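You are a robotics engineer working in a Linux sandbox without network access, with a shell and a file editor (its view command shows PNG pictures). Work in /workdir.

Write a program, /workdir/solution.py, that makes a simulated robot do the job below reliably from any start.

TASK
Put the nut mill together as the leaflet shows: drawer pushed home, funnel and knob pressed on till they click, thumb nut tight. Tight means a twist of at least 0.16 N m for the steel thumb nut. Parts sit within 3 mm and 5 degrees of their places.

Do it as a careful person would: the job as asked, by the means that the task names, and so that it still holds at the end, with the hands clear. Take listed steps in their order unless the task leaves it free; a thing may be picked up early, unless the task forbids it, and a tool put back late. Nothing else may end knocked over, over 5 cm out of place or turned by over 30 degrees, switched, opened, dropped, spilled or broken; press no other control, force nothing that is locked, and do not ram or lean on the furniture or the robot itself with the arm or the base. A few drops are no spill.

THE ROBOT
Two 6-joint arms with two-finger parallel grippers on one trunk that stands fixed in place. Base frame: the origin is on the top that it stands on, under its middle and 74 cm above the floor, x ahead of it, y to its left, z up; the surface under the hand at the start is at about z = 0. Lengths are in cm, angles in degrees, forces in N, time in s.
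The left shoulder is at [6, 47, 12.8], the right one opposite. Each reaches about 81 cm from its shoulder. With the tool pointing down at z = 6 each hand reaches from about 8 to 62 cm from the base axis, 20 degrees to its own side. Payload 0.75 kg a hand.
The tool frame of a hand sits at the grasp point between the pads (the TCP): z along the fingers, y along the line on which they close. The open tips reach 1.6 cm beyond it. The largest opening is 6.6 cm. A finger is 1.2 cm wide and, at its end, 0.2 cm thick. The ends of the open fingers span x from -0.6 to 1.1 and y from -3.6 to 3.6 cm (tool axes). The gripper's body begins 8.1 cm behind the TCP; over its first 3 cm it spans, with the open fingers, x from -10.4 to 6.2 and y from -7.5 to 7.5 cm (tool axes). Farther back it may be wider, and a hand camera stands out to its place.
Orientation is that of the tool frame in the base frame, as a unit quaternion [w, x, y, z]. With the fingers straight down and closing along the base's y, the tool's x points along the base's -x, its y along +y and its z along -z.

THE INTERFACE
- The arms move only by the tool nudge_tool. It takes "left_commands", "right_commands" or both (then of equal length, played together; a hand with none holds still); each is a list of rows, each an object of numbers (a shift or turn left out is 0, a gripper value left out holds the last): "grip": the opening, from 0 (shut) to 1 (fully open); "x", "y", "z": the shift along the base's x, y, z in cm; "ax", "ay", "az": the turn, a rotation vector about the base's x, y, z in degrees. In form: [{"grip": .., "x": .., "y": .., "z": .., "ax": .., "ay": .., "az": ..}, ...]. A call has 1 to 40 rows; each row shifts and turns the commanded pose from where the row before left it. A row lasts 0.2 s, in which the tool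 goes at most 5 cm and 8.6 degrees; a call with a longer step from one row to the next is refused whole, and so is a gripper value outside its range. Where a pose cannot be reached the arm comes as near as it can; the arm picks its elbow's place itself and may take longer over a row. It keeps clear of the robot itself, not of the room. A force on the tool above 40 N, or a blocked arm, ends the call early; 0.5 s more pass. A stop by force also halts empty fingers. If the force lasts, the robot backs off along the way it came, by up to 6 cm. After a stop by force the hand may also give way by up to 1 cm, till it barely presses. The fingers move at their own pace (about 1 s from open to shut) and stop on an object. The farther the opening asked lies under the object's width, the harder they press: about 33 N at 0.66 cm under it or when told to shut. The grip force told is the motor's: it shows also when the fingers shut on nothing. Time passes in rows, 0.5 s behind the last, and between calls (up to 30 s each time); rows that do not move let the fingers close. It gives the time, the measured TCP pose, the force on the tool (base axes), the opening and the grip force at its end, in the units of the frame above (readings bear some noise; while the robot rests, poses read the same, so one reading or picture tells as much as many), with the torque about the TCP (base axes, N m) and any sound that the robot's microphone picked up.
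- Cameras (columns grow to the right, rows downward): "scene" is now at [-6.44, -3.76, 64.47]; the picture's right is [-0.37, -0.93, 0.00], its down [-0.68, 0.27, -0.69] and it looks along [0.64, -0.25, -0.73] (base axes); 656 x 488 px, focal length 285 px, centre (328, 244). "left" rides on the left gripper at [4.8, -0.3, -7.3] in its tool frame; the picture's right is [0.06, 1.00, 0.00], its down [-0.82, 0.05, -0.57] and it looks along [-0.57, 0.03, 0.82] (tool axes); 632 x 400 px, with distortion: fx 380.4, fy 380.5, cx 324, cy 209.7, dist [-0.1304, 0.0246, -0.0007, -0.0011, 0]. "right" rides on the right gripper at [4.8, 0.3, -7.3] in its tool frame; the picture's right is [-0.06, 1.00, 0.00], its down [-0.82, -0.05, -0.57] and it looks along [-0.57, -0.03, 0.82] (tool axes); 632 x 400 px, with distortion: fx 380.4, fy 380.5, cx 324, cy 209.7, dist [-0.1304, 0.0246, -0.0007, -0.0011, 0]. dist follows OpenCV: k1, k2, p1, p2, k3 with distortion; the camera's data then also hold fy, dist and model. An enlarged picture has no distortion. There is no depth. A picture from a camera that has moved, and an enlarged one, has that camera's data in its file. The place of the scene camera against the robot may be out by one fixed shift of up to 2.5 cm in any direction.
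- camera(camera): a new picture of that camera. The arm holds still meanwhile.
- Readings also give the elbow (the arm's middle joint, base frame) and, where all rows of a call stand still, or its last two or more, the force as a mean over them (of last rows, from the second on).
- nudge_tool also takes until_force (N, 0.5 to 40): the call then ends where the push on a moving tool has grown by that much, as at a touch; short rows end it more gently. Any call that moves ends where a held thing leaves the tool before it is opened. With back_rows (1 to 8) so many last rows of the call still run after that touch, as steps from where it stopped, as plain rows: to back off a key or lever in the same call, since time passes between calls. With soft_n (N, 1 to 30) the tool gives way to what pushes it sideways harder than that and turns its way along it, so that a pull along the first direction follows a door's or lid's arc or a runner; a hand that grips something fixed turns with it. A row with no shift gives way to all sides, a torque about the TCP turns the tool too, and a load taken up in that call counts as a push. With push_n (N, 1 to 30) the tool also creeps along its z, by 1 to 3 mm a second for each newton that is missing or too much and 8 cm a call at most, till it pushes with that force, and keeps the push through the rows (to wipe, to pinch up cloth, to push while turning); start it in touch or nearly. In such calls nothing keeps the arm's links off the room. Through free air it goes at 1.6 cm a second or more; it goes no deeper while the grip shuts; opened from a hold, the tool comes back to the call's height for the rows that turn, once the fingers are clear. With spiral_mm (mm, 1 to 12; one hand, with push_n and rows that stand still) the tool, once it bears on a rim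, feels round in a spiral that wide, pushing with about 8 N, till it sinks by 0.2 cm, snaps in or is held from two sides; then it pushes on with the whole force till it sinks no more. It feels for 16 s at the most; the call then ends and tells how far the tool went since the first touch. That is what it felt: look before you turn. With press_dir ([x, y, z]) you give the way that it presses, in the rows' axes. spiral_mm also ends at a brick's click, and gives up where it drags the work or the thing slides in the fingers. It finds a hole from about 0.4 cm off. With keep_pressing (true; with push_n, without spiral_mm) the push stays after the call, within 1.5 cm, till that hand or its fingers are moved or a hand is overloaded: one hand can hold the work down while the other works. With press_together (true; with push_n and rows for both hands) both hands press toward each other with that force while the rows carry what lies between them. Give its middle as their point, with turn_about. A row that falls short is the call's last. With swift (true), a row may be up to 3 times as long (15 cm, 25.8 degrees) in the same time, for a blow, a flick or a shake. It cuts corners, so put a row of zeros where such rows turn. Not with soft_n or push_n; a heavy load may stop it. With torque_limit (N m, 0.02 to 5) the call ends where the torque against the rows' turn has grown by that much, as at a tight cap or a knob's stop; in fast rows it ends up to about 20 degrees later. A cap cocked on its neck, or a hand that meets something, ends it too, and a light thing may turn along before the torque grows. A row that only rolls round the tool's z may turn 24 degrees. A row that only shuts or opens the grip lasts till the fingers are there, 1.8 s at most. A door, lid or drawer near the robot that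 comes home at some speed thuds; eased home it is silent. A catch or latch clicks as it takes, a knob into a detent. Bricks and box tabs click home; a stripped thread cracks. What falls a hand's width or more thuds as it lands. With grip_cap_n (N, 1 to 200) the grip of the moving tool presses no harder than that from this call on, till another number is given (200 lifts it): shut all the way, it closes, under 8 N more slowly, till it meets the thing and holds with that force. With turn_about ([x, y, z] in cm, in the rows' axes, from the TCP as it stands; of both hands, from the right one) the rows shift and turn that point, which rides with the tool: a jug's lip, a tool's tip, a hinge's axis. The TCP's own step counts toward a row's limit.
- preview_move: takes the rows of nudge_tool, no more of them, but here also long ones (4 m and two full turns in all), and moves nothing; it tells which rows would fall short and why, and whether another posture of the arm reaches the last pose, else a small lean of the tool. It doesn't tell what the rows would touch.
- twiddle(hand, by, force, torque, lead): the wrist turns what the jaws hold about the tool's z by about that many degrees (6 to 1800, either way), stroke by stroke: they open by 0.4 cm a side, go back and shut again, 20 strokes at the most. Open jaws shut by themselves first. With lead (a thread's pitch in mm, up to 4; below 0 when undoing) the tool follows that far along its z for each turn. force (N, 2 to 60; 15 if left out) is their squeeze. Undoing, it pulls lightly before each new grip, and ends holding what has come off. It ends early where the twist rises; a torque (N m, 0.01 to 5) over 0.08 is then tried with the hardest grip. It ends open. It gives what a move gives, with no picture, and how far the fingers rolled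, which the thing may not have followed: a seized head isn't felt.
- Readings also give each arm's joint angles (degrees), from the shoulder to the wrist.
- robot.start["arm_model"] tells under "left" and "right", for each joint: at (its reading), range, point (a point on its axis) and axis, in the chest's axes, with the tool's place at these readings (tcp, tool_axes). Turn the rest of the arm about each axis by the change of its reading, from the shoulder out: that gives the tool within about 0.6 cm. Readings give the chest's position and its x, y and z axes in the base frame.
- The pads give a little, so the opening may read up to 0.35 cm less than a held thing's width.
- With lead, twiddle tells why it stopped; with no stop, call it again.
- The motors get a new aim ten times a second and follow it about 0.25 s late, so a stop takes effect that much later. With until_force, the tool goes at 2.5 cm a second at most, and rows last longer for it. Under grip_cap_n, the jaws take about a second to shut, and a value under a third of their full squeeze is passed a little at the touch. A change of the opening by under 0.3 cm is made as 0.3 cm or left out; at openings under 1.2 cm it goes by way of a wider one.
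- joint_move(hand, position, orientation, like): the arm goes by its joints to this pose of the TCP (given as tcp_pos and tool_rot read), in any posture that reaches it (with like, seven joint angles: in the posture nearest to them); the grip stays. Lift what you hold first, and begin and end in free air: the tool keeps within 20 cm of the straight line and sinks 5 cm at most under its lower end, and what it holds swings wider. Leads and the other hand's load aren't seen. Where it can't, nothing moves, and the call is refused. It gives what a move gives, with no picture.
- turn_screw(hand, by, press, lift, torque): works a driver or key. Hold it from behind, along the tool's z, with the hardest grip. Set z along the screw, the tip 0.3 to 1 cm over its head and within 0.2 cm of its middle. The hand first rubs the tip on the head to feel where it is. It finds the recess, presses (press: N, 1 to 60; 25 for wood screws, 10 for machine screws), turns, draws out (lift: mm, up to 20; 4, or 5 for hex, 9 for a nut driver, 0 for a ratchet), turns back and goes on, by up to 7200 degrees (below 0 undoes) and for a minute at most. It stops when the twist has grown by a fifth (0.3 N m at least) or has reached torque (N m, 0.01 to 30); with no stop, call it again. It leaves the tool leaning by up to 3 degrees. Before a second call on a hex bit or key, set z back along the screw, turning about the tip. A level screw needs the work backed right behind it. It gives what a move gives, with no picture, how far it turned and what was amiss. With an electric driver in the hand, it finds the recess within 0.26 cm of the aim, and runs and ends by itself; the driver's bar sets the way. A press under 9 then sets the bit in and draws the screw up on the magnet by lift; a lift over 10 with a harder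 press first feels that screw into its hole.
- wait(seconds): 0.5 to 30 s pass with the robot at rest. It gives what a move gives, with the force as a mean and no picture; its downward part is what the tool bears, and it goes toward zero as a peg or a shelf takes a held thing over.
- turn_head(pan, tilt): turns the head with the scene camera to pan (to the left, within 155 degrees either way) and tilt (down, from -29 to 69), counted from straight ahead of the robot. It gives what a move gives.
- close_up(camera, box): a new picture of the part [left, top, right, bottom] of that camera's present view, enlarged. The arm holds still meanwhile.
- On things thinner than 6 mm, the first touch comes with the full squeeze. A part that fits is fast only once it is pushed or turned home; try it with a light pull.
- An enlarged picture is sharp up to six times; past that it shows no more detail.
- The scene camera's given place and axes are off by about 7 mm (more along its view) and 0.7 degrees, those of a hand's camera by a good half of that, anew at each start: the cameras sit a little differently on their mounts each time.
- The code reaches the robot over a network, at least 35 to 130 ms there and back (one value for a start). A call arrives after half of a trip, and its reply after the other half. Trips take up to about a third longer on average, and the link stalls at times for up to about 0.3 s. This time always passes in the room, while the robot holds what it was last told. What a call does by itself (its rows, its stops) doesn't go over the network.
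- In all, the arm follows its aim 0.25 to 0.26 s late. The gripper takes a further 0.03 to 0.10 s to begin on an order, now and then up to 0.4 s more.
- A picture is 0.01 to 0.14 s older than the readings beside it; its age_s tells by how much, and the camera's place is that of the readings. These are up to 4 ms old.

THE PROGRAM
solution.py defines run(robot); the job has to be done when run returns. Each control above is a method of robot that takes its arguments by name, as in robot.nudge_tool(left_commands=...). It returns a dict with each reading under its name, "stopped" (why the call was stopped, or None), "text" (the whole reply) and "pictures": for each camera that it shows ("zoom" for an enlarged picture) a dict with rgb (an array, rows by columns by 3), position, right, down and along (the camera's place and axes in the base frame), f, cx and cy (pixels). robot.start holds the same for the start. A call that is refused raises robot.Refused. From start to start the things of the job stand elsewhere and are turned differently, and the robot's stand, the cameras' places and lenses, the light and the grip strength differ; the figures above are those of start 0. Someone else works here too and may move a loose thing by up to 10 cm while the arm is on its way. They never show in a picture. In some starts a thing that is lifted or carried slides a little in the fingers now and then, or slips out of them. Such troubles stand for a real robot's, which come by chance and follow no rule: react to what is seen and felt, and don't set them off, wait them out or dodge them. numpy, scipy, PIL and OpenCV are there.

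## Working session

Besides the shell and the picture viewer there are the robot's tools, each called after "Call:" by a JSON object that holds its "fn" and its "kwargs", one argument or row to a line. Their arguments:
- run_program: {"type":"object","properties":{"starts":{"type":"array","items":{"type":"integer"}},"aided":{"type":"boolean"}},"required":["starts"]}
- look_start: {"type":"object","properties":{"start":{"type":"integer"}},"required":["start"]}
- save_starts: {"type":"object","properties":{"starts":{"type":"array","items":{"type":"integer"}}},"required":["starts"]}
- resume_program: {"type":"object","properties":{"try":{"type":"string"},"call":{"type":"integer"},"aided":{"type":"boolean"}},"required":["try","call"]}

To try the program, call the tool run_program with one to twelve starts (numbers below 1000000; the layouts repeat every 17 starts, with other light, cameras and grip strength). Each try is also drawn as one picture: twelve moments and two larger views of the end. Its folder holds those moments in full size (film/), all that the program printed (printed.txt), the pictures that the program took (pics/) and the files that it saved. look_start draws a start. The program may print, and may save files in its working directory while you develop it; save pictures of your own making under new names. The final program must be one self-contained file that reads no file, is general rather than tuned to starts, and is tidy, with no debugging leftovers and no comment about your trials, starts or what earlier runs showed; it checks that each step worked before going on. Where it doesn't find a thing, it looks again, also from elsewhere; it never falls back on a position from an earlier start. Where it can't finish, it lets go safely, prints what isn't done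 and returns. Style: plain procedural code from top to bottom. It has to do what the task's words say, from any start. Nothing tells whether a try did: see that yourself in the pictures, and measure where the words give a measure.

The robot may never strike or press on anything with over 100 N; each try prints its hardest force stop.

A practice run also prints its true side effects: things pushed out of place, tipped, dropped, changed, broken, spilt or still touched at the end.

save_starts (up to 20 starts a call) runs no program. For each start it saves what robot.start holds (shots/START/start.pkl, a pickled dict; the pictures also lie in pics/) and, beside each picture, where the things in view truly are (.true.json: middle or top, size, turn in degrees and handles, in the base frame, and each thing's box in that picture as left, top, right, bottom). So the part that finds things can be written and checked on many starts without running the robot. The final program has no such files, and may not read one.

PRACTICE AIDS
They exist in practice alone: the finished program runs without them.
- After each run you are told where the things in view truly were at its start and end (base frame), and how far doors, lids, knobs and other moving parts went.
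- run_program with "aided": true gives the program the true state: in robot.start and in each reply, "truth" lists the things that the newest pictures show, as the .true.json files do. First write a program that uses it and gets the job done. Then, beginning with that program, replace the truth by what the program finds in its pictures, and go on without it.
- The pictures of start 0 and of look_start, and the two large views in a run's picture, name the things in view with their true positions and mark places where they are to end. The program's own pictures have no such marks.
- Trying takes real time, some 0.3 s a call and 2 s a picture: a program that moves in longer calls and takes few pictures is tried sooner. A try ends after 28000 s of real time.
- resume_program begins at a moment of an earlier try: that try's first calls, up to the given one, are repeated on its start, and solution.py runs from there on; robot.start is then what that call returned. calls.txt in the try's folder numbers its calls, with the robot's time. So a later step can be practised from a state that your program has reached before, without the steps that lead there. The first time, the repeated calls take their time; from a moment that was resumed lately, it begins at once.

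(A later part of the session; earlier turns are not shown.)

```bash
cd /workdir; cat src/g_find.py
```

```text
# ---------------------------------------------------------------- finding the parts

WORK_AREA = np.array([[-3.0, -58.0], [58.0, 30.0]])
HEAP_SLOPE = 1.4
KNOWN, TABLE, WARM, SHADE, DARK, PALE = range(6)
WARM_PARTS = ('drawer', 'bush', 'knob')


def in_work_area(points):
    return np.all((WORK_AREA[0] < points[..., :2]) & (points[..., :2] < WORK_AREA[1]), axis=-1)


def table_grid(low, high, step):
    x, y = np.meshgrid(np.arange(low[0], high[0], step), np.arange(low[1], high[1], step), indexing='ij')
    return np.dstack([x, y, 0 * x])


def silhouette(view, things, grow=0.0):
    """The pixels that these things cover, each of their solids taken `grow` larger."""
    mask = np.zeros(view.rgb.shape[:2], np.uint8)
    for shape, pose in things:
        for solid in shape:
            if solid.kind in ('block', 'lathe'):
                spots = pixels(view, padded(moved(pose @ solid.place, solid.rows[:, :3]), grow))
                cv2.fillConvexPoly(mask, cv2.convexHull(np.round(spots).astype(np.int32)), 1)
    return mask > 0


def tones(view, known):
    """For each pixel whether it has the table's colour, even in deep shade, or a warm, dark or pale one."""
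    spots = pixels(view, table_grid(*WORK_AREA, 1.0).reshape(-1, 3))
    spots = spots[in_picture(view, spots)]
    columns, rows = np.round(spots).astype(int).T
    logs = np.log(view.soft + 6)
    table = logs[rows, columns][~known[rows, columns]]
    if len(table) < 30:
        return np.full(known.shape, KNOWN)
    for _ in range(3):
        tint = np.abs((table - np.median(table, 0)) @ [1, 0, -1])
        table = table[tint <= np.quantile(tint, 0.75)]
    red, green, blue = np.moveaxis(logs - np.median(table, 0), 2, 0)
    tinted = np.hypot((red - green) / 0.1, (blue - green) / 0.15)
    odd = tinted + np.maximum(-green - 0.6, green - 0.3).clip(0) * 3
    return np.select([known, odd < 1, red - blue > 0.15, green > -0.55, tinted < 1],
                     [KNOWN, TABLE, WARM, PALE, SHADE], DARK)


def stands_free(tone, mask):
    """Whether some table shows round these pixels, as it does not round a drawing on a sheet."""
    inner, outer = (cv2.dilate(mask.astype(np.uint8), np.ones((size, size))) > 0 for size in (5, 11))
    return np.isin(tone[outer & ~inner], (KNOWN, TABLE, SHADE)).mean() > 0.25


def tidied(mask, gap):
    """A mask without its specks and with its narrow gaps closed."""
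    solid = ndimage.binary_opening(mask, np.ones((2, 2)))
    return cv2.morphologyEx(solid.astype(np.uint8), cv2.MORPH_CLOSE, np.ones((gap, gap)))


def slid_poses(view, name, poses, radius):
    """The best places for a part that rests as in one of these poses, within a radius of them: (score, pose, blur)."""
    scale = view.focal[0] / np.linalg.norm(middle_of(name, poses[0]) - view.pose[:3, 3])
    shrink, found = max(1, round(scale / (14 if np.ptp(POINTS[name]) < 6 else 8))), []
    for score, pose, slide in slide_search(view, SHAPES[name], poses, radius * scale, shrink):
        middle = middle_of(name, pose)
        spot = ground_spot(view, pixels(view, middle) + slide, middle[2])[0]
        found.append((score, shift(*spot - middle) @ pose, shrink))
    return found


def fit_among(view, name, poses, radius, slack):
    """The best fit of a part that rests as in one of these poses, within a radius of them."""
    return best_fit((fit_shape([view], SHAPES[name], pose, slack, (3 * blur + 3, 2 * blur + 2, 4, 3),
                               about=shift(*middle_of(name, pose)))
                     for _, pose, blur in slid_poses(view, name, poses, radius)), by='merit')


def fit_near(view, name, pose, radius, yaws=None, sink=0.05):
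    """The best fit of a part that rests as in this pose, turned by one of the yaws and within a radius of it."""
    yaws = yaws or (range(-8, 9, 2) if period(name, pose) else [0])
    turned = [turn_about(middle_of(name, pose), z=yaw) @ pose for yaw in yaws]
    return fit_among(view, name, turned, radius, [1, 1, sink, 0, 0, 10 * (len(yaws) > 1)])


def spun(view, name, fit):
    """A fit turned to where the ring's lugs, the cone's square or the crank's arm show best.

    A part that has tipped over may roll, so only its support is taken from that turn.
    """
    if name == 'crank' and fit.support > 0.4:
        other = best_fit((fit_shape([view], SHAPES[name], fit.pose @ turn(z=yaw), [0.1, 0.1, 0.05, 0, 0, 3], (8, 5, 3))
                          for yaw in (90, 180, 270)), by='merit')
        fit = other if other.merit > 1.15 * fit.merit + 3 else fit
    if name in ('ring', 'cone') and fit.support > 0.4:
        body, marks = SHAPES[name][:1], [solid for solid in SHAPES[name] if solid.kind == 'block']
        sight = SimpleNamespace(**{**vars(view), 'blockers': view.blockers + [(body, fit.pose)]})
        turns = [fit_shape([sight], marks, fit.pose @ turn(z=wrap(yaw, PERIOD[name])), [0, 0, 0, 0, 0, 3], (5, 3))
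                 for yaw in range(0, PERIOD[name], 5)]
        best = max(turns, key=lambda each: (each.support - 0.5) * each.count + 2 * (each is turns[0]))
        pose = fit.pose if is_tipped(fit.pose) else best.pose
        fit = fit_shape([view], SHAPES[name], best.pose, [0.05, 0.05, 0.05, 0, 0, 0], (3,))
        fit.pose = pose
    return fit


def is_beside_something(job, name, pose, gap):
    others = np.vstack([moved(at, POINTS[other]) for other, at in job.place.items() if other != name]
                       + [moved(job.mill, MILL_POINTS), ROBOT_POINTS])
    return KDTree(moved(pose, POINTS[name])).query(others, distance_upper_bound=gap)[0].min() < gap


def fit_aslant(view, name, fit, floor):
    """The best fit of a part that is propped up on something, beginning from its level fit."""
    for angles, yaws in (((8, 16, 24, 33), (-10, -5, 0, 5, 10)), ((3, 7), (-2, 0, 2))):
        middle = middle_of(name, fit.pose)
        swings = [turn_about(middle, *angle * turn(z=way)[:3, 0]) @ turn_about(middle, z=yaw) for angle in angles
                  for way in range(0, 360, 30) for yaw in (yaws if period(name, fit.pose) else [0])]
        poses = [on_floor(name, swing @ fit.pose, floor) for swing in swings]
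        other = fit_among(view, name, poses, 1 + np.ptp(POINTS[name]) / 5, [1, 1, 0.15, 3, 3, 3])
        fit = best_fit([fit, other], by='merit')
    return spun(view, name, fit)


def ways_to_rest(job, name, spot):
    """The poses in which a part may rest on a spot, and the yaws to try each at; after a mishap it may have tipped."""
    poses = [shift(*spot) @ resting(name, attitude) for attitude in [UPRIGHT] + TIPPED[name] * job.upset]
    return [(pose, range(0, period(name, pose) or 1, 5 if np.ptp(POINTS[name]) > 10 else 10)) for pose in poses]


def fit_any_way(job, view, name, spot, radius):
    """The best fit of a part that rests near a spot, in whichever way."""
    fits = []
    for pose, yaws in ways_to_rest(job, name, spot):
        fit = fit_near(view, name, pose, radius, yaws)
        if fit.support > 0.35:
            fit = spun(view, name, best_fit([fit, fit_near(view, name, fit.pose, 1.0, sink=0.15)], by='merit'))
            if job.upset and fit.support < 0.85 and is_beside_something(job, name, fit.pose, 2.5):
                other = fit_aslant(view, name, fit, spot[2])
                if (other.support > max(0.7, fit.support + 0.1) and other.merit > 1.25 * fit.merit
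                        and is_beside_something(job, name, other.pose, 1.5)):
                    fit = other
            fit.merit *= 0.85 if is_tipped(pose) else 1.0
            fits.append(fit)
    return best_fit(fits, by='merit')


def missing_parts(job):
    return [name for name in SEATS if name not in (*job.place, job.left.held, job.right.held)]


def spot_part(job, view, name, patch):
    """The best fit of a part to a patch of the table; its support counts for less where little of it shows."""
    height, eye, middle = POINTS[name][:, 2].mean(), view.pose[:3, 3], patch.mean(0)
    radius = np.linalg.norm(patch - middle, axis=1).max() + 1.0 + height
    fit = fit_any_way(job, view, name, middle + (eye - middle) * [1, 1, 0] * height / eye[2], radius)
    if fit.support > 0.4:
        whole = len(visible_edges(SimpleNamespace(**{**vars(view), 'blockers': []}), SHAPES[name], fit.pose).point)
        shown = fit.count / (whole + 1) * in_picture(view, pixels(view, moved(fit.pose, POINTS[name]))).mean()
        fit.support *= min(1.0, 0.4 + shown) * in_work_area(fit.pose[:3, 3])
    return fit


def patches(view, tone):
    """The patches of one tone in the work area, as points on the table: large ones first, but huge ones last."""
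    found = []
    for kinds in ((WARM,), (SHADE, DARK), (PALE,)):
        count, labels = cv2.connectedComponents(tidied(np.isin(tone, kinds), 5))
        for label in range(1, count):
            patch = ground_spot(view, np.argwhere(labels == label)[:, ::-1], 0.0)
            each = (np.linalg.norm(patch.mean(0) - view.pose[:3, 3]) / view.focal[0]) ** 2
            inside = patch[in_work_area(patch)]
            if len(inside) * each > 0.4 and stands_free(tone, labels == label):
                found.append((len(patch) * each, WARM in kinds, inside, each))
    return [item[1:] for item in sorted(found, key=lambda item: (item[0] > 200, -item[0]))]


def is_mirage(job, name, pose):
    """Whether a hand has twice looked for the part there in vain."""
    return sum(np.linalg.norm(pose[:2, 3] - spot) < 2 for spot in job.mirages[name]) >= 2


def is_credible(job, view, tone, name, fit, spots=None):
    """Whether a fit has the part's tone, and either clear edges or the extent of the patch with these pixels.

    The cone mirrors the table and may have any tone.
    """
    if fit.support < 0.6 or fit.merit < 15 or is_mirage(job, name, fit.pose):
        return False
    thing = [(SHAPES[name], fit.pose)]
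    outline = silhouette(view, thing)
    shown = tone[outline & (tone != KNOWN)]
    toned = name == 'cone' or np.sum(shown == WARM if name in WARM_PARTS else shown > WARM) > len(shown) / 4
    covers = spots is not None and silhouette(view, thing, 0.25)[spots[:, 1], spots[:, 0]].mean() > 0.85
    clear = fit.support > 0.7 and fit.score > 0.42
    return toned and stands_free(tone, outline) and (clear or covers and fit.score > 0.36)


def among_things(job, view):
    """A view in which the known things hide what lies behind them, and their own edges do not count."""
    things = things_in_sight(job)
    bare = silhouette(view, [(FOOT_FACE, job.mill)]) & ~silhouette(view, [(MILL[1:], job.mill)] + things[1:], 0.1)
    return SimpleNamespace(**{**vars(view), 'blockers': view.blockers + things,
                              'free': view.free * (bare | ~silhouette(view, things, 0.1))})


def outlines(job, view, tone, name):
    """The few poses in which a part's outline shows best on the open table, away from known and large things."""
    _, labels, stats, _ = cv2.connectedComponentsWithStats(tidied(tone > TABLE, 5))
    large = (labels > 0) & (stats[labels, cv2.CC_STAT_AREA] * (view.pose[2, 3] / view.focal[0]) ** 2 > 40)
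    view = among_things(job, view)
    view.free *= ~ndimage.binary_dilation(large | (tone == KNOWN), iterations=2)
    found, best = [], []
    for spot in table_grid(WORK_AREA[0] + 4, WORK_AREA[1], 10.0).reshape(-1, 3):
        if in_picture(view, pixels(view, spot), -20):
            for pose, yaws in ways_to_rest(job, name, spot):
                found += slid_poses(view, name, [turn_about(spot, z=yaw) @ pose for yaw in yaws[::2]], 7)
    for score, pose, _ in sorted(found, key=lambda each: -each[0]):
        apart = all(np.linalg.norm((pose - other)[:2, 3]) > 2 for other in best)
        best += [pose] * bool(score > 0.17 and apart and in_work_area(pose[:3, 3]))
    return best[:3]


def note_part(job, view, tone, name, pose):
    job.place[name] = pose
    tone[silhouette(view, [(SHAPES[name], pose)], 0.35)] = KNOWN


def spot_parts(job, view, look):
    """Look closely, by `look`, for the missing parts: at each patch that is not table, then at likely outlines."""
    tone = tones(view, silhouette(view, view.blockers + things_in_sight(job), 0.35) | (view.free < 1))
    for warm, patch, pixel_area in patches(view, tone):
        close = None
        while True:
            spots = np.round(pixels(view, patch)).astype(int).clip(0, view.size - 1)
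            unexplained = tone[spots[:, 1], spots[:, 0]] != KNOWN
            patch, spots = patch[unexplained], spots[unexplained]
            names = [name for name in missing_parts(job) if (name in WARM_PARTS) == warm
                     and len(patch) * pixel_area > 0.3 + 0.015 * np.ptp(POINTS[name]) ** 2]
            if not names:
                break
            close = close or look(padded(patch, 2.5))
            sight = among_things(job, close)
            fits = {name: spot_part(job, sight, name, patch) for name in names}
            fits = {name: fit for name, fit in fits.items() if is_credible(job, view, tone, name, fit, spots)}
            if not fits:
                break
            name = max(fits, key=lambda each: fits[each].merit)
            note_part(job, view, tone, name, fits[name].pose)
    for name in missing_parts(job):
        for pose in outlines(job, view, tone, name):
            patch = ground_spot(view, pixels(view, moved(pose, POINTS[name])), 0.0)
            fit = spot_part(job, among_things(job, look(padded(patch, 2.5))), name, patch)
            if is_credible(job, view, tone, name, fit):
                note_part(job, view, tone, name, fit.pose)
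                break


def spot_on_mill(job, view):
    """Look for the missing parts on the mill's foot and top, where they may have fallen."""
    things = things_in_sight(job)
    view.blockers = view.blockers + things
    view.free = view.free * ~silhouette(view, things[1:] + [(COLLAR, job.mill)], 0.1)
    for name in missing_parts(job):
        fits = []
        for middle, half in LEDGES:
            for side in (-0.5, 0.5):
                fit = fit_any_way(job, view, name, moved(job.mill, middle + half * [0, side, 0]), half[0] + 1)
                if fit.support > 0.7 and not is_mirage(job, name, fit.pose):
                    centre = middle_of(name, inverse(job.mill) @ fit.pose)
                    fits += [fit] * bool(np.all(np.abs(centre - middle)[:2] < half[:2]))
        fit = best_fit(fits, by='merit')
        if fit.score > 0.48 and fit.merit > 25:
            job.place[name] = fit.pose


def map_clutter(job):
    """Take what else stands on the table for heaps that rise from their near edges, and keep their points."""
    view, step = job.overview, 1.0
    low, eye = np.array([-4.0, -56.0]), view.pose[:3, 3]
    ground = table_grid(low, (108, 66), step)
    spots = pixels(view, ground)
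    known = silhouette(view, view.blockers + things_in_sight(job), 0.6)
    strange, covered = (colours(mask.astype(np.float32), spots) > 0.5 for mask in (tones(view, known) > TABLE, known))
    heaps = tidied(strange & in_picture(view, spots), 5)
    _, labels, stats, _ = cv2.connectedComponentsWithStats(heaps)
    areas = stats[labels, cv2.CC_STAT_AREA] * heaps * step ** 2
    large = areas > 300
    for _ in range(30):
        large |= covered & (cv2.dilate(large.astype(np.uint8), np.ones((1, 3))) > 0)
    heaps = large | (areas > 15)
    job.specks = ground[~heaps & (areas > 2)]
    points = ground[heaps]
    inward, depth, inside = unit((eye - points) * [1, 1, 0]), np.full(len(points), step / 2), np.ones(len(points), bool)
    for distance in np.arange(step, 75, step):
        cells = np.round(((points + distance * inward)[:, :2] - low) / step).astype(int)
        inside &= heaps[tuple(np.clip(cells, 0, np.array(heaps.shape) - 1).T)]
        depth += step * inside
    away = np.linalg.norm((eye - points)[:, :2], axis=1)
    points = points + (eye - points) * (depth / (away + eye[2] / HEAP_SLOPE))[:, None]
    points = points[points[:, 0] < 72]
    job.clutter = np.vstack([points[np.unique(np.round(points / 1.5), axis=0, return_index=True)[1]], ROBOT_POINTS])


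def is_still_there(job, name):
    """Whether a loose part shows where it was left; one that is hidden from the scene camera is taken to be there."""
    pose, points = job.place[name], moved(job.place[name], POINTS[name])
    others = job.overview.blockers + things_in_sight(job, without=name)
    if hidden(others, points, job.overview.pose[:3, 3]).mean() > 0.3:
        return True
    view = scene_view(job, padded(points, 2.5))
    view.blockers = others
    fit = spun(view, name, fit_near(view, name, pose, 0.6, sink=0.15))
    return fit.support > 0.6 and fit.score > 0.38 and np.linalg.norm((fit.pose - pose)[:3, 3]) < 1.0


def survey(job, parts=True):
    """With both hands out of the way, find anew the loose parts and the clutter that the scene camera sees."""
    stand_back(job.right)
    stand_back(job.left)
    job.overview = scene_view(job)
    if parts:
        for name in list(job.place):
            if name not in job.fitted and short_of_seat(job, name) is None and not is_still_there(job, name):
                del job.place[name]
        view = scene_view(job, table_grid(*WORK_AREA, 4.0).reshape(-1, 3))
        spot_parts(job, view, lambda points: scene_view(job, points))
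        if job.upset and missing_parts(job):
            spot_on_mill(job, mill_view(job))
    map_clutter(job)


def cells_in_sight(arm, angles, cells):
    lens = lens_at(arm, pose_at(arm, angles))
    spots = pixels(lens, cells)
    seen = in_picture(lens, spots, 25) & (spots[:, 1] < lens.centre[1])
    seen &= np.linalg.norm(cells - lens.pose[:3, 3], axis=1) < 45
    seen[seen] = ~hidden(things_in_sight(arm.job), cells[seen], lens.pose[:3, 3])
    return seen


def search(job, names):
    """Look for these parts with the hands' cameras, first where the scene camera cannot see; True if all are found."""
    cells = table_grid(*WORK_AREA, 1.5).reshape(-1, 3) + (0, 0, 0.3)
    taken = hidden(things_in_sight(job) + [(ROBOT, np.eye(4))], cells, (30, -15, 1e4))
    cells = cells[~taken & (KDTree(job.clutter[:, :2]).query(cells[:, :2])[0] > 1.5)]
    doubt = np.where(hidden(things_in_sight(job), cells, job.overview.pose[:3, 3]), 1.0, 0.05)
    neighbours = KDTree(cells).query_ball_point(cells, 6)
    for _ in range(12):
        if all(name in job.place for name in names):
            break
        middle = np.argmax([doubt[near].sum() for near in neighbours])
        options = [(doubt[cells_in_sight(arm, angles, cells)].sum() / (1 + (arm is job.left)), arm, angles)
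                   for arm in (job.right, job.left) if arm.sightings and arm.held is None
                   for angles in viewpoints(arm, cells[middle], (24, 32), (-30, -15, 0, 15), (0, 20), 2.5)
                   if pose_at(arm, angles)[2, 3] > 14]
        doubt[neighbours[middle]] *= 0.5
        for _, arm, angles in sorted(options, key=lambda option: -option[0] * job.dice.uniform(0.8, 1.2))[:6]:
            path = clear_path(arm, angles)
            if path:
                stand_back(other_arm(arm))
                play_rows(arm, path)
                set_opening(arm, FULL_OPENING)
                view = hand_view(arm)
                view.blockers.append((ROBOT, np.eye(4)))
                spot_parts(job, view, lambda points: hand_view(arm, points, most=2.0))
                doubt[cells_in_sight(arm, angles, cells)] *= 0.02
                break
    survey(job, parts=False)
    return all(name in job.place for name in names)
```

```bash
cd /workdir; awk '{print substr($0,1,170)}' runs/072_start264/calls.txt | sed -n 395,470p
```

```text
395 654.5 s nudge_tool
396 655.5 s nudge_tool
397 657.9 s nudge_tool
398 661.7 s nudge_tool
399 661.7 s close_up
400 666.3 s nudge_tool
401 667.5 s nudge_tool
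402 667.5 s close_up
403 669.9 s nudge_tool
404 671.3 s nudge_tool
405 672.2 s nudge_tool
406 673.2 s nudge_tool
407 674.4 s nudge_tool
408 675.6 s nudge_tool
409 676.6 s nudge_tool
410 677.5 s nudge_tool
411 678.5 s nudge_tool
412 679.5 s nudge_tool
413 681.3 s nudge_tool
414 681.3 s close_up
415 687.9 s nudge_tool
416 688.9 s nudge_tool
417 689.9 s nudge_tool
418 692.6 s nudge_tool
419 696.8 s nudge_tool
420 699.6 s nudge_tool
421 699.7 s close_up
422 699.9 s close_up
423 700.9 s camera
424 701.0 s close_up
425 701.3 s close_up
426 701.4 s close_up
427 701.6 s close_up
428 701.7 s close_up
429 701.9 s close_up
430 703.7 s close_up
431 705.6 s close_up
432 706.8 s close_up
433 708.1 s close_up
434 731.6 s close_up
435 734.2 s close_up
436 736.3 s close_up
437 738.4 s close_up
438 756.4 s nudge_tool
439 757.8 s nudge_tool
440 757.8 s camera
441 758.0 s close_up
442 760.5 s close_up
443 769.9 s close_up
444 774.6 s close_up
445 776.2 s close_up
446 796.9 s close_up
447 827.0 s close_up
448 832.1 s close_up
449 869.6 s nudge_tool
450 871.0 s nudge_tool
451 871.7 s nudge_tool
452 871.8 s camera
453 879.0 s close_up
454 880.9 s close_up
455 884.0 s close_up
456 894.2 s nudge_tool
457 897.0 s nudge_tool
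458 897.8 s nudge_tool
459 897.8 s camera
460 898.0 s close_up
461 902.0 s close_up
462 903.0 s close_up
463 904.2 s close_up
464 915.2 s close_up
465 917.2 s close_up
466 921.2 s close_up
467 927.8 s nudge_tool
468 928.6 s nudge_tool
469 928.7 s camera
470 928.8 s close_up
```

```bash
cd /workdir; ls runs/072_start264/pics | sed -n 1,5p; ls runs/072_start264/pics | grep png | awk -F_ '$1>=380 && $1<=430' | tr '\n' ' '; cat dev/ov.py; cat dev/t44.py; cat dev/hooks.py; cat dev/debug.py
```

```text
000_left.json
000_left.png
000_right.json
000_right.png
000_scene.json
380_zoom.png 381_zoom.png 382_zoom.png 383_zoom.png 384_zoom.png 385_zoom.png 386_zoom.png 387_zoom.png 390_zoom.png 401_zoom.png 404_zoom.png 405_right.png import sys,cv2,numpy as np,glob
# usage: ov.py rundir cols scale ids...   (o-number overlays, or pNNN for pics/NNN_*.png, fN for film)
d,cols,sc=glob.glob('/workdir/runs/'+sys.argv[1]+'*')[0],int(sys.argv[2]),float(sys.argv[3]); ims=[]
for a in sys.argv[4:]:
    if '-' in a: ids=range(int(a.split('-')[0]),int(a.split('-')[1])+1)
    else: ids=[a]
    for i in ids:
        f=d+'/o%03d.jpg'%int(i) if str(i)[0].isdigit() else glob.glob(d+'/pics/%03d_*.png'%int(i[1:]))[0] if i[0]=='p' else sorted(glob.glob(d+'/film/*'))[int(i[1:])]
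        im=cv2.imread(f)
        if im is not None: ims.append(cv2.resize(im,None,fx=sc,fy=sc,interpolation=cv2.INTER_AREA if sc<1 else cv2.INTER_CUBIC))
w=max(i.shape[1] for i in ims); h=max(i.shape[0] for i in ims)
W=np.zeros((h*((len(ims)+cols-1)//cols),w*cols,3),np.uint8)
for k,i in enumerate(ims): W[k//cols*h:k//cols*h+i.shape[0],k%cols*w:k%cols*w+i.shape[1]]=i
cv2.imwrite('/workdir/pics/a.png',W)
exec(open('/workdir/dev/jobs.py').read())
import json,sys,os
from PIL import Image
job=get_job('066_start242','crank'); arm=job.right
def pic(n):
    d=json.load(open('runs/070_start248/pics/%s.json'%n)); d['rgb']=np.array(Image.open('runs/070_start248/pics/%s.png'%n).convert('RGB')); return make_view(d)
if not os.path.exists('dev/mount248.npy'):
    best=None
    for f in sorted(glob.glob('runs/070_start248/pics/0[0-2]*_right.png'))[:6]:
        v=pic(os.path.basename(f)[:-4]); v.pose=arm.given_mount
        across, slack = np.linspace(-0.8, 0.8, 5), [0.5] * 3 + [0.6] * 3
        fit=best_fit((fit_shape([v],finger_edges(4.6),np.eye(4),slack,(20,14,8,5,3,3),v.pose,shift(*s)) for s in itertools.product(across,across,(-.6,0,.6))),by='score')
        print(f,fit.score,numbers(fit.pose))
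        if best is None or fit.score>best.score: best=fit
    np.save('dev/mount248.npy',inverse(best.pose)@arm.given_mount)
mount=np.load('dev/mount248.npy')
def hv(n,w):
    v=pic(n); v.tool=v.pose@inverse(arm.given_mount); v.pose=v.tool@mount
    fingers=finger_screens(w); v.blockers=[(fingers,v.tool)]
    for piece in fingers:
        rim = np.vstack([np.linspace(a, b, 12) for a, b in zip(piece.corners, np.roll(piece.corners, -1, 0))])
        cv2.fillPoly(v.free, [pixels(v, moved(v.tool, rim)).astype(np.int32)], 0.0)
    v.free=cv2.erode(v.free,np.ones((9,9))); return v
g=pinch((0,0,6.0),2.22,0.8,45,0); grip=inverse(g.pose); ims=[]
for n,w in [('315_zoom',2.1),('317_zoom',2.0),('372_zoom',1.35),('496_zoom',1.35),('600_zoom',1.35),('704_zoom',1.35),('708_zoom',1.35),('719_zoom',1.35)]:
    v=hv(n,w); f=fit_in_hand(v,'cone',grip)
    if f.support>.45: grip=inverse(v.tool)@spun(v,'cone',f).pose
    print(n,'%.2f %.2f %.0f'%(f.support,f.score,f.merit),numbers(inverse(PADS)@grip@g.pose@PADS).round(2))
    ims.append(over(v,[(SHAPES['cone'],v.tool@grip)],n))
montage(ims,3,0.7)
def wrap_fn(name,after=None,before=None):
    f=globals()[name]
    def g(*a,**k):
        if before: before(*a,**k)
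        r=f(*a,**k)
        if after: after(r,*a,**k)
        return r
    globals()[name]=g
def f2(v): return ' '.join('%.2f'%x for x in np.ravel(v))
def rel(name):
    t=DBG.truth.get(name)
    if t is None: return None
    m=truth_pose(DBG.truth['mill']); return f2(numbers(inverse(upright(SEATS[name],SEATS[name][2,3]))@inverse(m)@truth_pose(t))[[0,1,2,5]]),t['tilt']
def _near(f,view,name,pose,radius,yaws=None,sink=0):
    if radius!=1.5: return
    if f.pose is None: return log('fit_near',name,'none')
    log('fit_near',name,round(f.support,2),f.count,f2(numbers(inverse(pose)@f.pose)[[0,1,2,5]]),'o',overlay(view,[(SHAPES[name],f.pose)],name)); save_view(view,name=name,pose=pose,kind='near')
wrap_fn('fit_near',_near)
def _grip0(arm): DBG.grip=arm.grip
def _grip(f,arm):
    v=DBG.views[-1]; P=PADS
    log('grip',arm.held,'w',opening(arm),round(f.support,2),f.count,f2(numbers(inverse(P)@inverse(v.tool)@f.pose@inverse(DBG.grip)@P)),'o',overlay(v,[(SHAPES[arm.held],f.pose)],'grip '+arm.held)); save_view(v,name=arm.held,grip=DBG.grip,kind='grip',w=opening(arm))
wrap_fn('measure_grip',_grip,_grip0)
def _glide(r,arm,goal,*a,**k):
    if DBG.verbose: log('  g',f2(moved(tool(arm),(0,0,TIP))-moved(goal,(0,0,TIP))),'z %.2f'%moved(tool(arm),(0,0,TIP))[2],'F',' '.join('%.0f'%x for x in force(arm)),'w',opening(arm))
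def _adv(r,arm,goal,way,step,**k): log(' advance',r,DBG.calls-DBG.a0,f2((tool(arm)-goal)[:3,3]),'F',f2(force(arm)),'part z %.2f'%(tool(arm)@arm.grip)[2,3] if arm.held else '')
def _adv0(*a,**k): DBG.a0=DBG.calls
wrap_fn('advance',_adv,_adv0)
def _fm0(job,view,h): DBG.m0=job.mill
def _fm(ok,job,view,h):
    b=view.blockers; view.blockers=b+things_in_sight(job)[1:]; f=fit_shape([view],mill_shape(job),job.mill,[.01,.01,.01,0,0,.01],(3,))
    log('mill',view.camera,ok,round(f.support,2),f.count,f2(numbers(inverse(DBG.m0)@job.mill)[[0,1,5]]),'o',overlay(view,[(mill_shape(job),job.mill)],'mill')); view.blockers=b
    if not ok: save_view(view,name='mill',pose=job.mill,kind='mill',place=dict(job.place),fitted=list(job.fitted))
wrap_fn('follow_mill',_fm,_fm0)
DBG.verbose=False
wrap_fn('glide',_glide)
def _s0(*a,**k): DBG.s0=DBG.calls
def _settle(r,arm,goal,point=(0,0,TIP),**k): log(' settle',r,DBG.calls-DBG.s0,f2(moved(tool(arm),point)-moved(goal,point)))
wrap_fn('settle',_settle,_s0)
def _v(x):
    def f(*a,**k): DBG.verbose=x
    return f
for n in ('lead_on','press_on','lead_drawer_in'): wrap_fn(n,_v(False),_v(True))
wrap_fn('take',None,lambda arm,name,g:log('take',arm.hand,name,'cost',g.cost,np.round(angles_for(arm,arm.job.place[name]@g.pose))))
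wrap_fn('plan_relay',lambda r,job,name:log('relay',name,r[0].hand,f2(r[2][:2,3]),round(heading(r[2])),'margin',job.margin) if r else log('NOWAY relay',name,job.margin))
def _rw(r,arm,angle,step,**k):
    if step!=22: log(' roll',r,round(angles_now(arm)[5]),arm.job.reply['right_moment'][2],f2(moved(inverse(arm.job.mill),tool(arm)[:3,3])),'F',f2(force(arm)),opening(arm))
wrap_fn('roll_wrist',_rw)
wrap_fn('peck',lambda r,arm,line:log('peck',arm.held,r,'%.2f'%height_over(arm,line)))
def _rc(ok,job,view,about,slack):
    f=fit_shape([view],SHAPES['crank'],job.place['crank'],[.01,.01,.01,0,0,.01],(3,)); f.pose=job.place['crank']; log('found',ok)
    log('crank',view.camera,round(f.support,2),f.count,f2(numbers(inverse(job.mill@SEATS['crank'])@f.pose)),'o',overlay(view,[(SHAPES['crank'],f.pose)],'crank'))
wrap_fn('refit_crank',_rc)
def _lm(r,job,name,least):
    v=DBG.views[-1]; p=job.place.get(name,job.mill@SEATS[name]); f=fit_shape([v],SHAPES[name],p,[.01,.01,.01,0,0,.01],(3,)); save_view(v,name=name,pose=p,kind='seat',mill=job.mill,place=dict(job.place))
    log('SEAT',name,r if r is None else round(r,2),'sup',round(f.support,2),f2(numbers(inverse(job.mill@SEATS[name])@p)),'true',rel(name),'o',overlay(v,[(SHAPES[name],p)],name))
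wrap_fn('look_at_mill',_lm)
DBG.t0=_time.time()
def _m0(job,name): dump_job(job,name); log('=====',name,'t',job.reply['time'],round(_time.time()-DBG.t0))
wrap_fn('install',None,_m0)
wrap_fn('calibrate_arm',lambda r,arm,count:log('cal',arm.hand,len(arm.sightings),f2(arm.unknowns)))
_assemble=assemble
def assemble(job):
    if not RESUME: return _assemble(job)
    global get_ready,install
    old=load_job(job.robot); vars(job).update(vars(old)); job.left.job=job.right.job=job; job.reply={**job.reply,**job.robot.start}
    get_ready=lambda job:None; m=install
    install=lambda job,name: None if name in job.fitted else m(job,name)
    _assemble(job)
_make_arm=make_arm
def make_arm(job,hand): return None if RESUME else _make_arm(job,hand)

def _sp(f,job,view,name,patch):
    DBG.sp.append('%s %.2f'%(name,f.support)); 
    if view.id not in DBG.saved: DBG.saved.add(view.id); save_view(view,name='',kind='spot',patch=patch,place=dict(job.place),mill=job.mill)
    if f.support>.5: DBG.sp[-1]+='@%d(%.0f,%.0f)'%(view.id,*f.pose[:2,3])
DBG.sp=[]; DBG.saved=set()
wrap_fn('spot_part',_sp)
def _sps0(job,view,look): DBG.sp=[]; DBG.before=set(job.place); DBG.c0=_time.process_time(); save_view(view,name='',kind='wide',place=dict(job.place),mill=job.mill)
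def _sps(r,job,view,look):
    log('spot',view.camera,view.id,'cpu %.0f'%(_time.process_time()-DBG.c0),[s for s in DBG.sp if '@' in s],'missing',missing_parts(job),'o',overlay(view,[(SHAPES[n],p) for n,p in job.place.items()],'spot'))
    if 'mill' in DBG.truth:
        fix=job.mill@inverse(truth_pose(DBG.truth['mill']))
        for n in set(job.place)-DBG.before:
            if n in DBG.truth:
                e=numbers(inverse(fix@truth_pose(DBG.truth[n]))@job.place[n]); e[5]=wrap(e[5],PERIOD[n] or 1e-3)
                if np.hypot(*e[:2])>.6 or abs(e[5])>4: log('OFF',n,f2(e))
wrap_fn('spot_parts',_sps,_sps0)
def _mc(r,job):
    v=job.overview; im=v.rgb[...,::-1].astype(np.uint8).copy()
    for p,u in zip(job.clutter,pixels(v,job.clutter)): cv2.circle(im,tuple(np.round(u).astype(int).tolist()),1,(0,int(max(0,255-p[2]*12)),255),-1)
    DBG.n+=1; cv2.imwrite('o%03d.jpg'%DBG.n,im); log('clutter',len(job.clutter),'o',DBG.n); save_view(v,name='',kind='over',place=dict(job.place),mill=job.mill)
wrap_fn('map_clutter',_mc)
def _cp(r,arm,goal):
    if r is None: log('NOWAY',arm.hand,f2(angles_now(arm)),'->',f2(goal)); dump_job(arm.job,'noway')
wrap_fn('clear_path',_cp)
def _som0(job,view): DBG.before=set(job.place); DBG.c0=_time.process_time(); save_view(view,name='',kind='onmill',place=dict(job.place),mill=job.mill)
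def _som(r,job,view): log('ONMILL',view.id,'cpu %.0f'%(_time.process_time()-DBG.c0),{n:(f2(moved(inverse(job.mill),job.place[n][:3,3])),round(lean(job.place[n]))) for n in set(job.place)-DBG.before},'o',overlay(view,[(SHAPES[n],job.place[n]) for n in set(job.place)-DBG.before],'onmill'))
wrap_fn('spot_on_mill',_som,_som0)
def _tb(name):
    f=globals()[name]
    def g(*a,**k):
        try: return f(*a,**k)
        except Trouble: raise
        except Exception:
            import traceback; log('Error',traceback.format_exc()[-900:]); raise
    globals()[name]=g
for n in ('install','take_stock','get_ready','put_down'): _tb(n)
wrap_fn('outlines',lambda r,job,view,tone,name:DBG.sp.append('@sweep %s %s'%(name,[(round(p[0,3]),round(p[1,3])) for p in r])))


# ======== development hooks (not part of the final program)
import pickle, time as _time
np.set_printoptions(precision=3, suppress=True, linewidth=220)
NAMES={'red mill body':'mill','wooden mill drawer':'drawer','toothed ring':'ring','brass bush':'bush','grinding cone':'cone','iron crank':'crank','black washer':'washer','cream feed funnel':'funnel','wooden crank knob':'knob','steel thumb nut':'nut'}
DBG=SimpleNamespace(n=0,calls=0,truth={},job=None,views=[])
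def truth_pose(t):
    n=NAMES[t['name']]; z=t['foot_top_z'][0]
    if n=='mill': return standing(*t['centre'][:2],t['yaw']+90,z)@shift(3.9)
    if n=='drawer': return standing(*t['centre'][:2],t['yaw']+90,z)@shift(-3.6)
    return standing(*t['centre'][:2],t['yaw'],z)@shift(-4.05*(n=='crank'))
def note_truth(reply):
    for t in reply.get('truth') or []:
        if t['name'] in NAMES:
            n=NAMES[t['name']]; o=DBG.truth.get(n); j=DBG.job
            if o and j and np.linalg.norm(np.subtract(o['centre'],t['centre']))>.45 and n not in (j.left.held,j.right.held) and not (n in j.place and np.linalg.norm(j.place[n][:3,3]-truth_pose(t)[:3,3])<1.5):
                log('MOVED',n,o['centre'],t['centre'],'tilt',t['tilt'])
            DBG.truth[n]=t
def log(*a):
    with open('log.txt','a') as f: print('[%d]'%DBG.calls,*a,file=f)
_call=call
def call(job,control,**k):
    DBG.job=job; r=_call(job,control,**k); DBG.calls+=1; note_truth(r)
    with open('calls.pkl','ab') as f: pickle.dump((control,k,{a:b for a,b in r.items() if a not in ('pictures','truth')}),f)
    extra=[l for l in r['text'].split('\n') if l and not l.startswith(('time:','left_','right_','chest','head pan','right joints','left joints','stops so far'))]
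    if (extra and control not in ('camera','close_up')) or r['stopped']: log(control,'TEXT',r['stopped'],extra)
    return r
_photograph=photograph
def photograph(job,camera,box=None):
    v=_photograph(job,camera,box); v.id=DBG.calls; v.camera=camera; v.given=v.pose.copy(); DBG.views.append(v); DBG.views[:]=DBG.views[-3:]
    return v
def overlay(view,items,tag):
    im=np.clip(255*(view.rgb/255)**.75,0,255).astype(np.uint8)
    for shape,pose in items:
        e=visible_edges(view,shape,pose,gap=4)
        if len(e.point)<1: continue
        find_edges(e,3); m,t=misfit(e,e.spots,1.0)
        for u,mm,tt in zip(e.spots,m,t):
            x,y=np.round(u).astype(int); im[y:y+2,x:x+2]=(0,255,0) if abs(mm)<1.5 and tt>.02 else (255,0,255)
    DBG.n+=1; cv2.putText(im,'%d [%d] %s'%(DBG.n,view.id,tag),(3,16),0,.55,(255,255,0),1)
    cv2.imwrite('o%03d.jpg'%DBG.n,im[...,::-1]); return DBG.n
def save_view(view,**k):
    d={a:b for a,b in vars(view).items() if a not in ('soft','rgb','free')}; d['rgb']=view.rgb.astype(np.uint8); d['free']=view.free.astype(np.uint8)
    import zlib; open('v%04d.pkz'%view.id,'wb').write(zlib.compress(pickle.dumps({**k,'view':d,'truth':DBG.truth}),1))
run2=run
def print(*a,file=None):
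    import builtins
    if file is None: log('PRINT',*a)
    else: builtins.print(*a,file=file)
def run(robot):
    try: note_truth(robot.start); run2(robot)
    except BaseException:
        import traceback; t=traceback.format_exc(); log(t[-700:]); import builtins; builtins.print(t[-100:])

def dump_job(job,tag):
    import copy,zlib,base64
    j=copy.copy(job); j.robot=None; j.reply={k:v for k,v in job.reply.items() if k not in ('pictures','truth')}
    strip=lambda v:SimpleNamespace(**{k:x for k,x in vars(v).items() if k not in ('rgb','soft','free')})
    j.overview=strip(job.overview)
    for h in ('left','right'):
        a=copy.copy(getattr(job,h)); a.job=j; a.lens=strip(a.lens); setattr(j,h,a)
    open('job_%s_%d.txt'%(tag,DBG.calls),'w').write(base64.b64encode(zlib.compress(pickle.dumps((j,DBG.truth,DBG.calls)))).decode())
def load_job(robot):
    import zlib,base64
    js=[pickle.loads(zlib.decompress(base64.b64decode(r))) for r in RESUME.split()]
    job,DBG.truth,DBG.calls=min(js,key=lambda j:abs(j[0].reply['time']-robot.start['time'])); job.robot=robot; job.dice=np.random.default_rng(0); return job
RESUME=None
```

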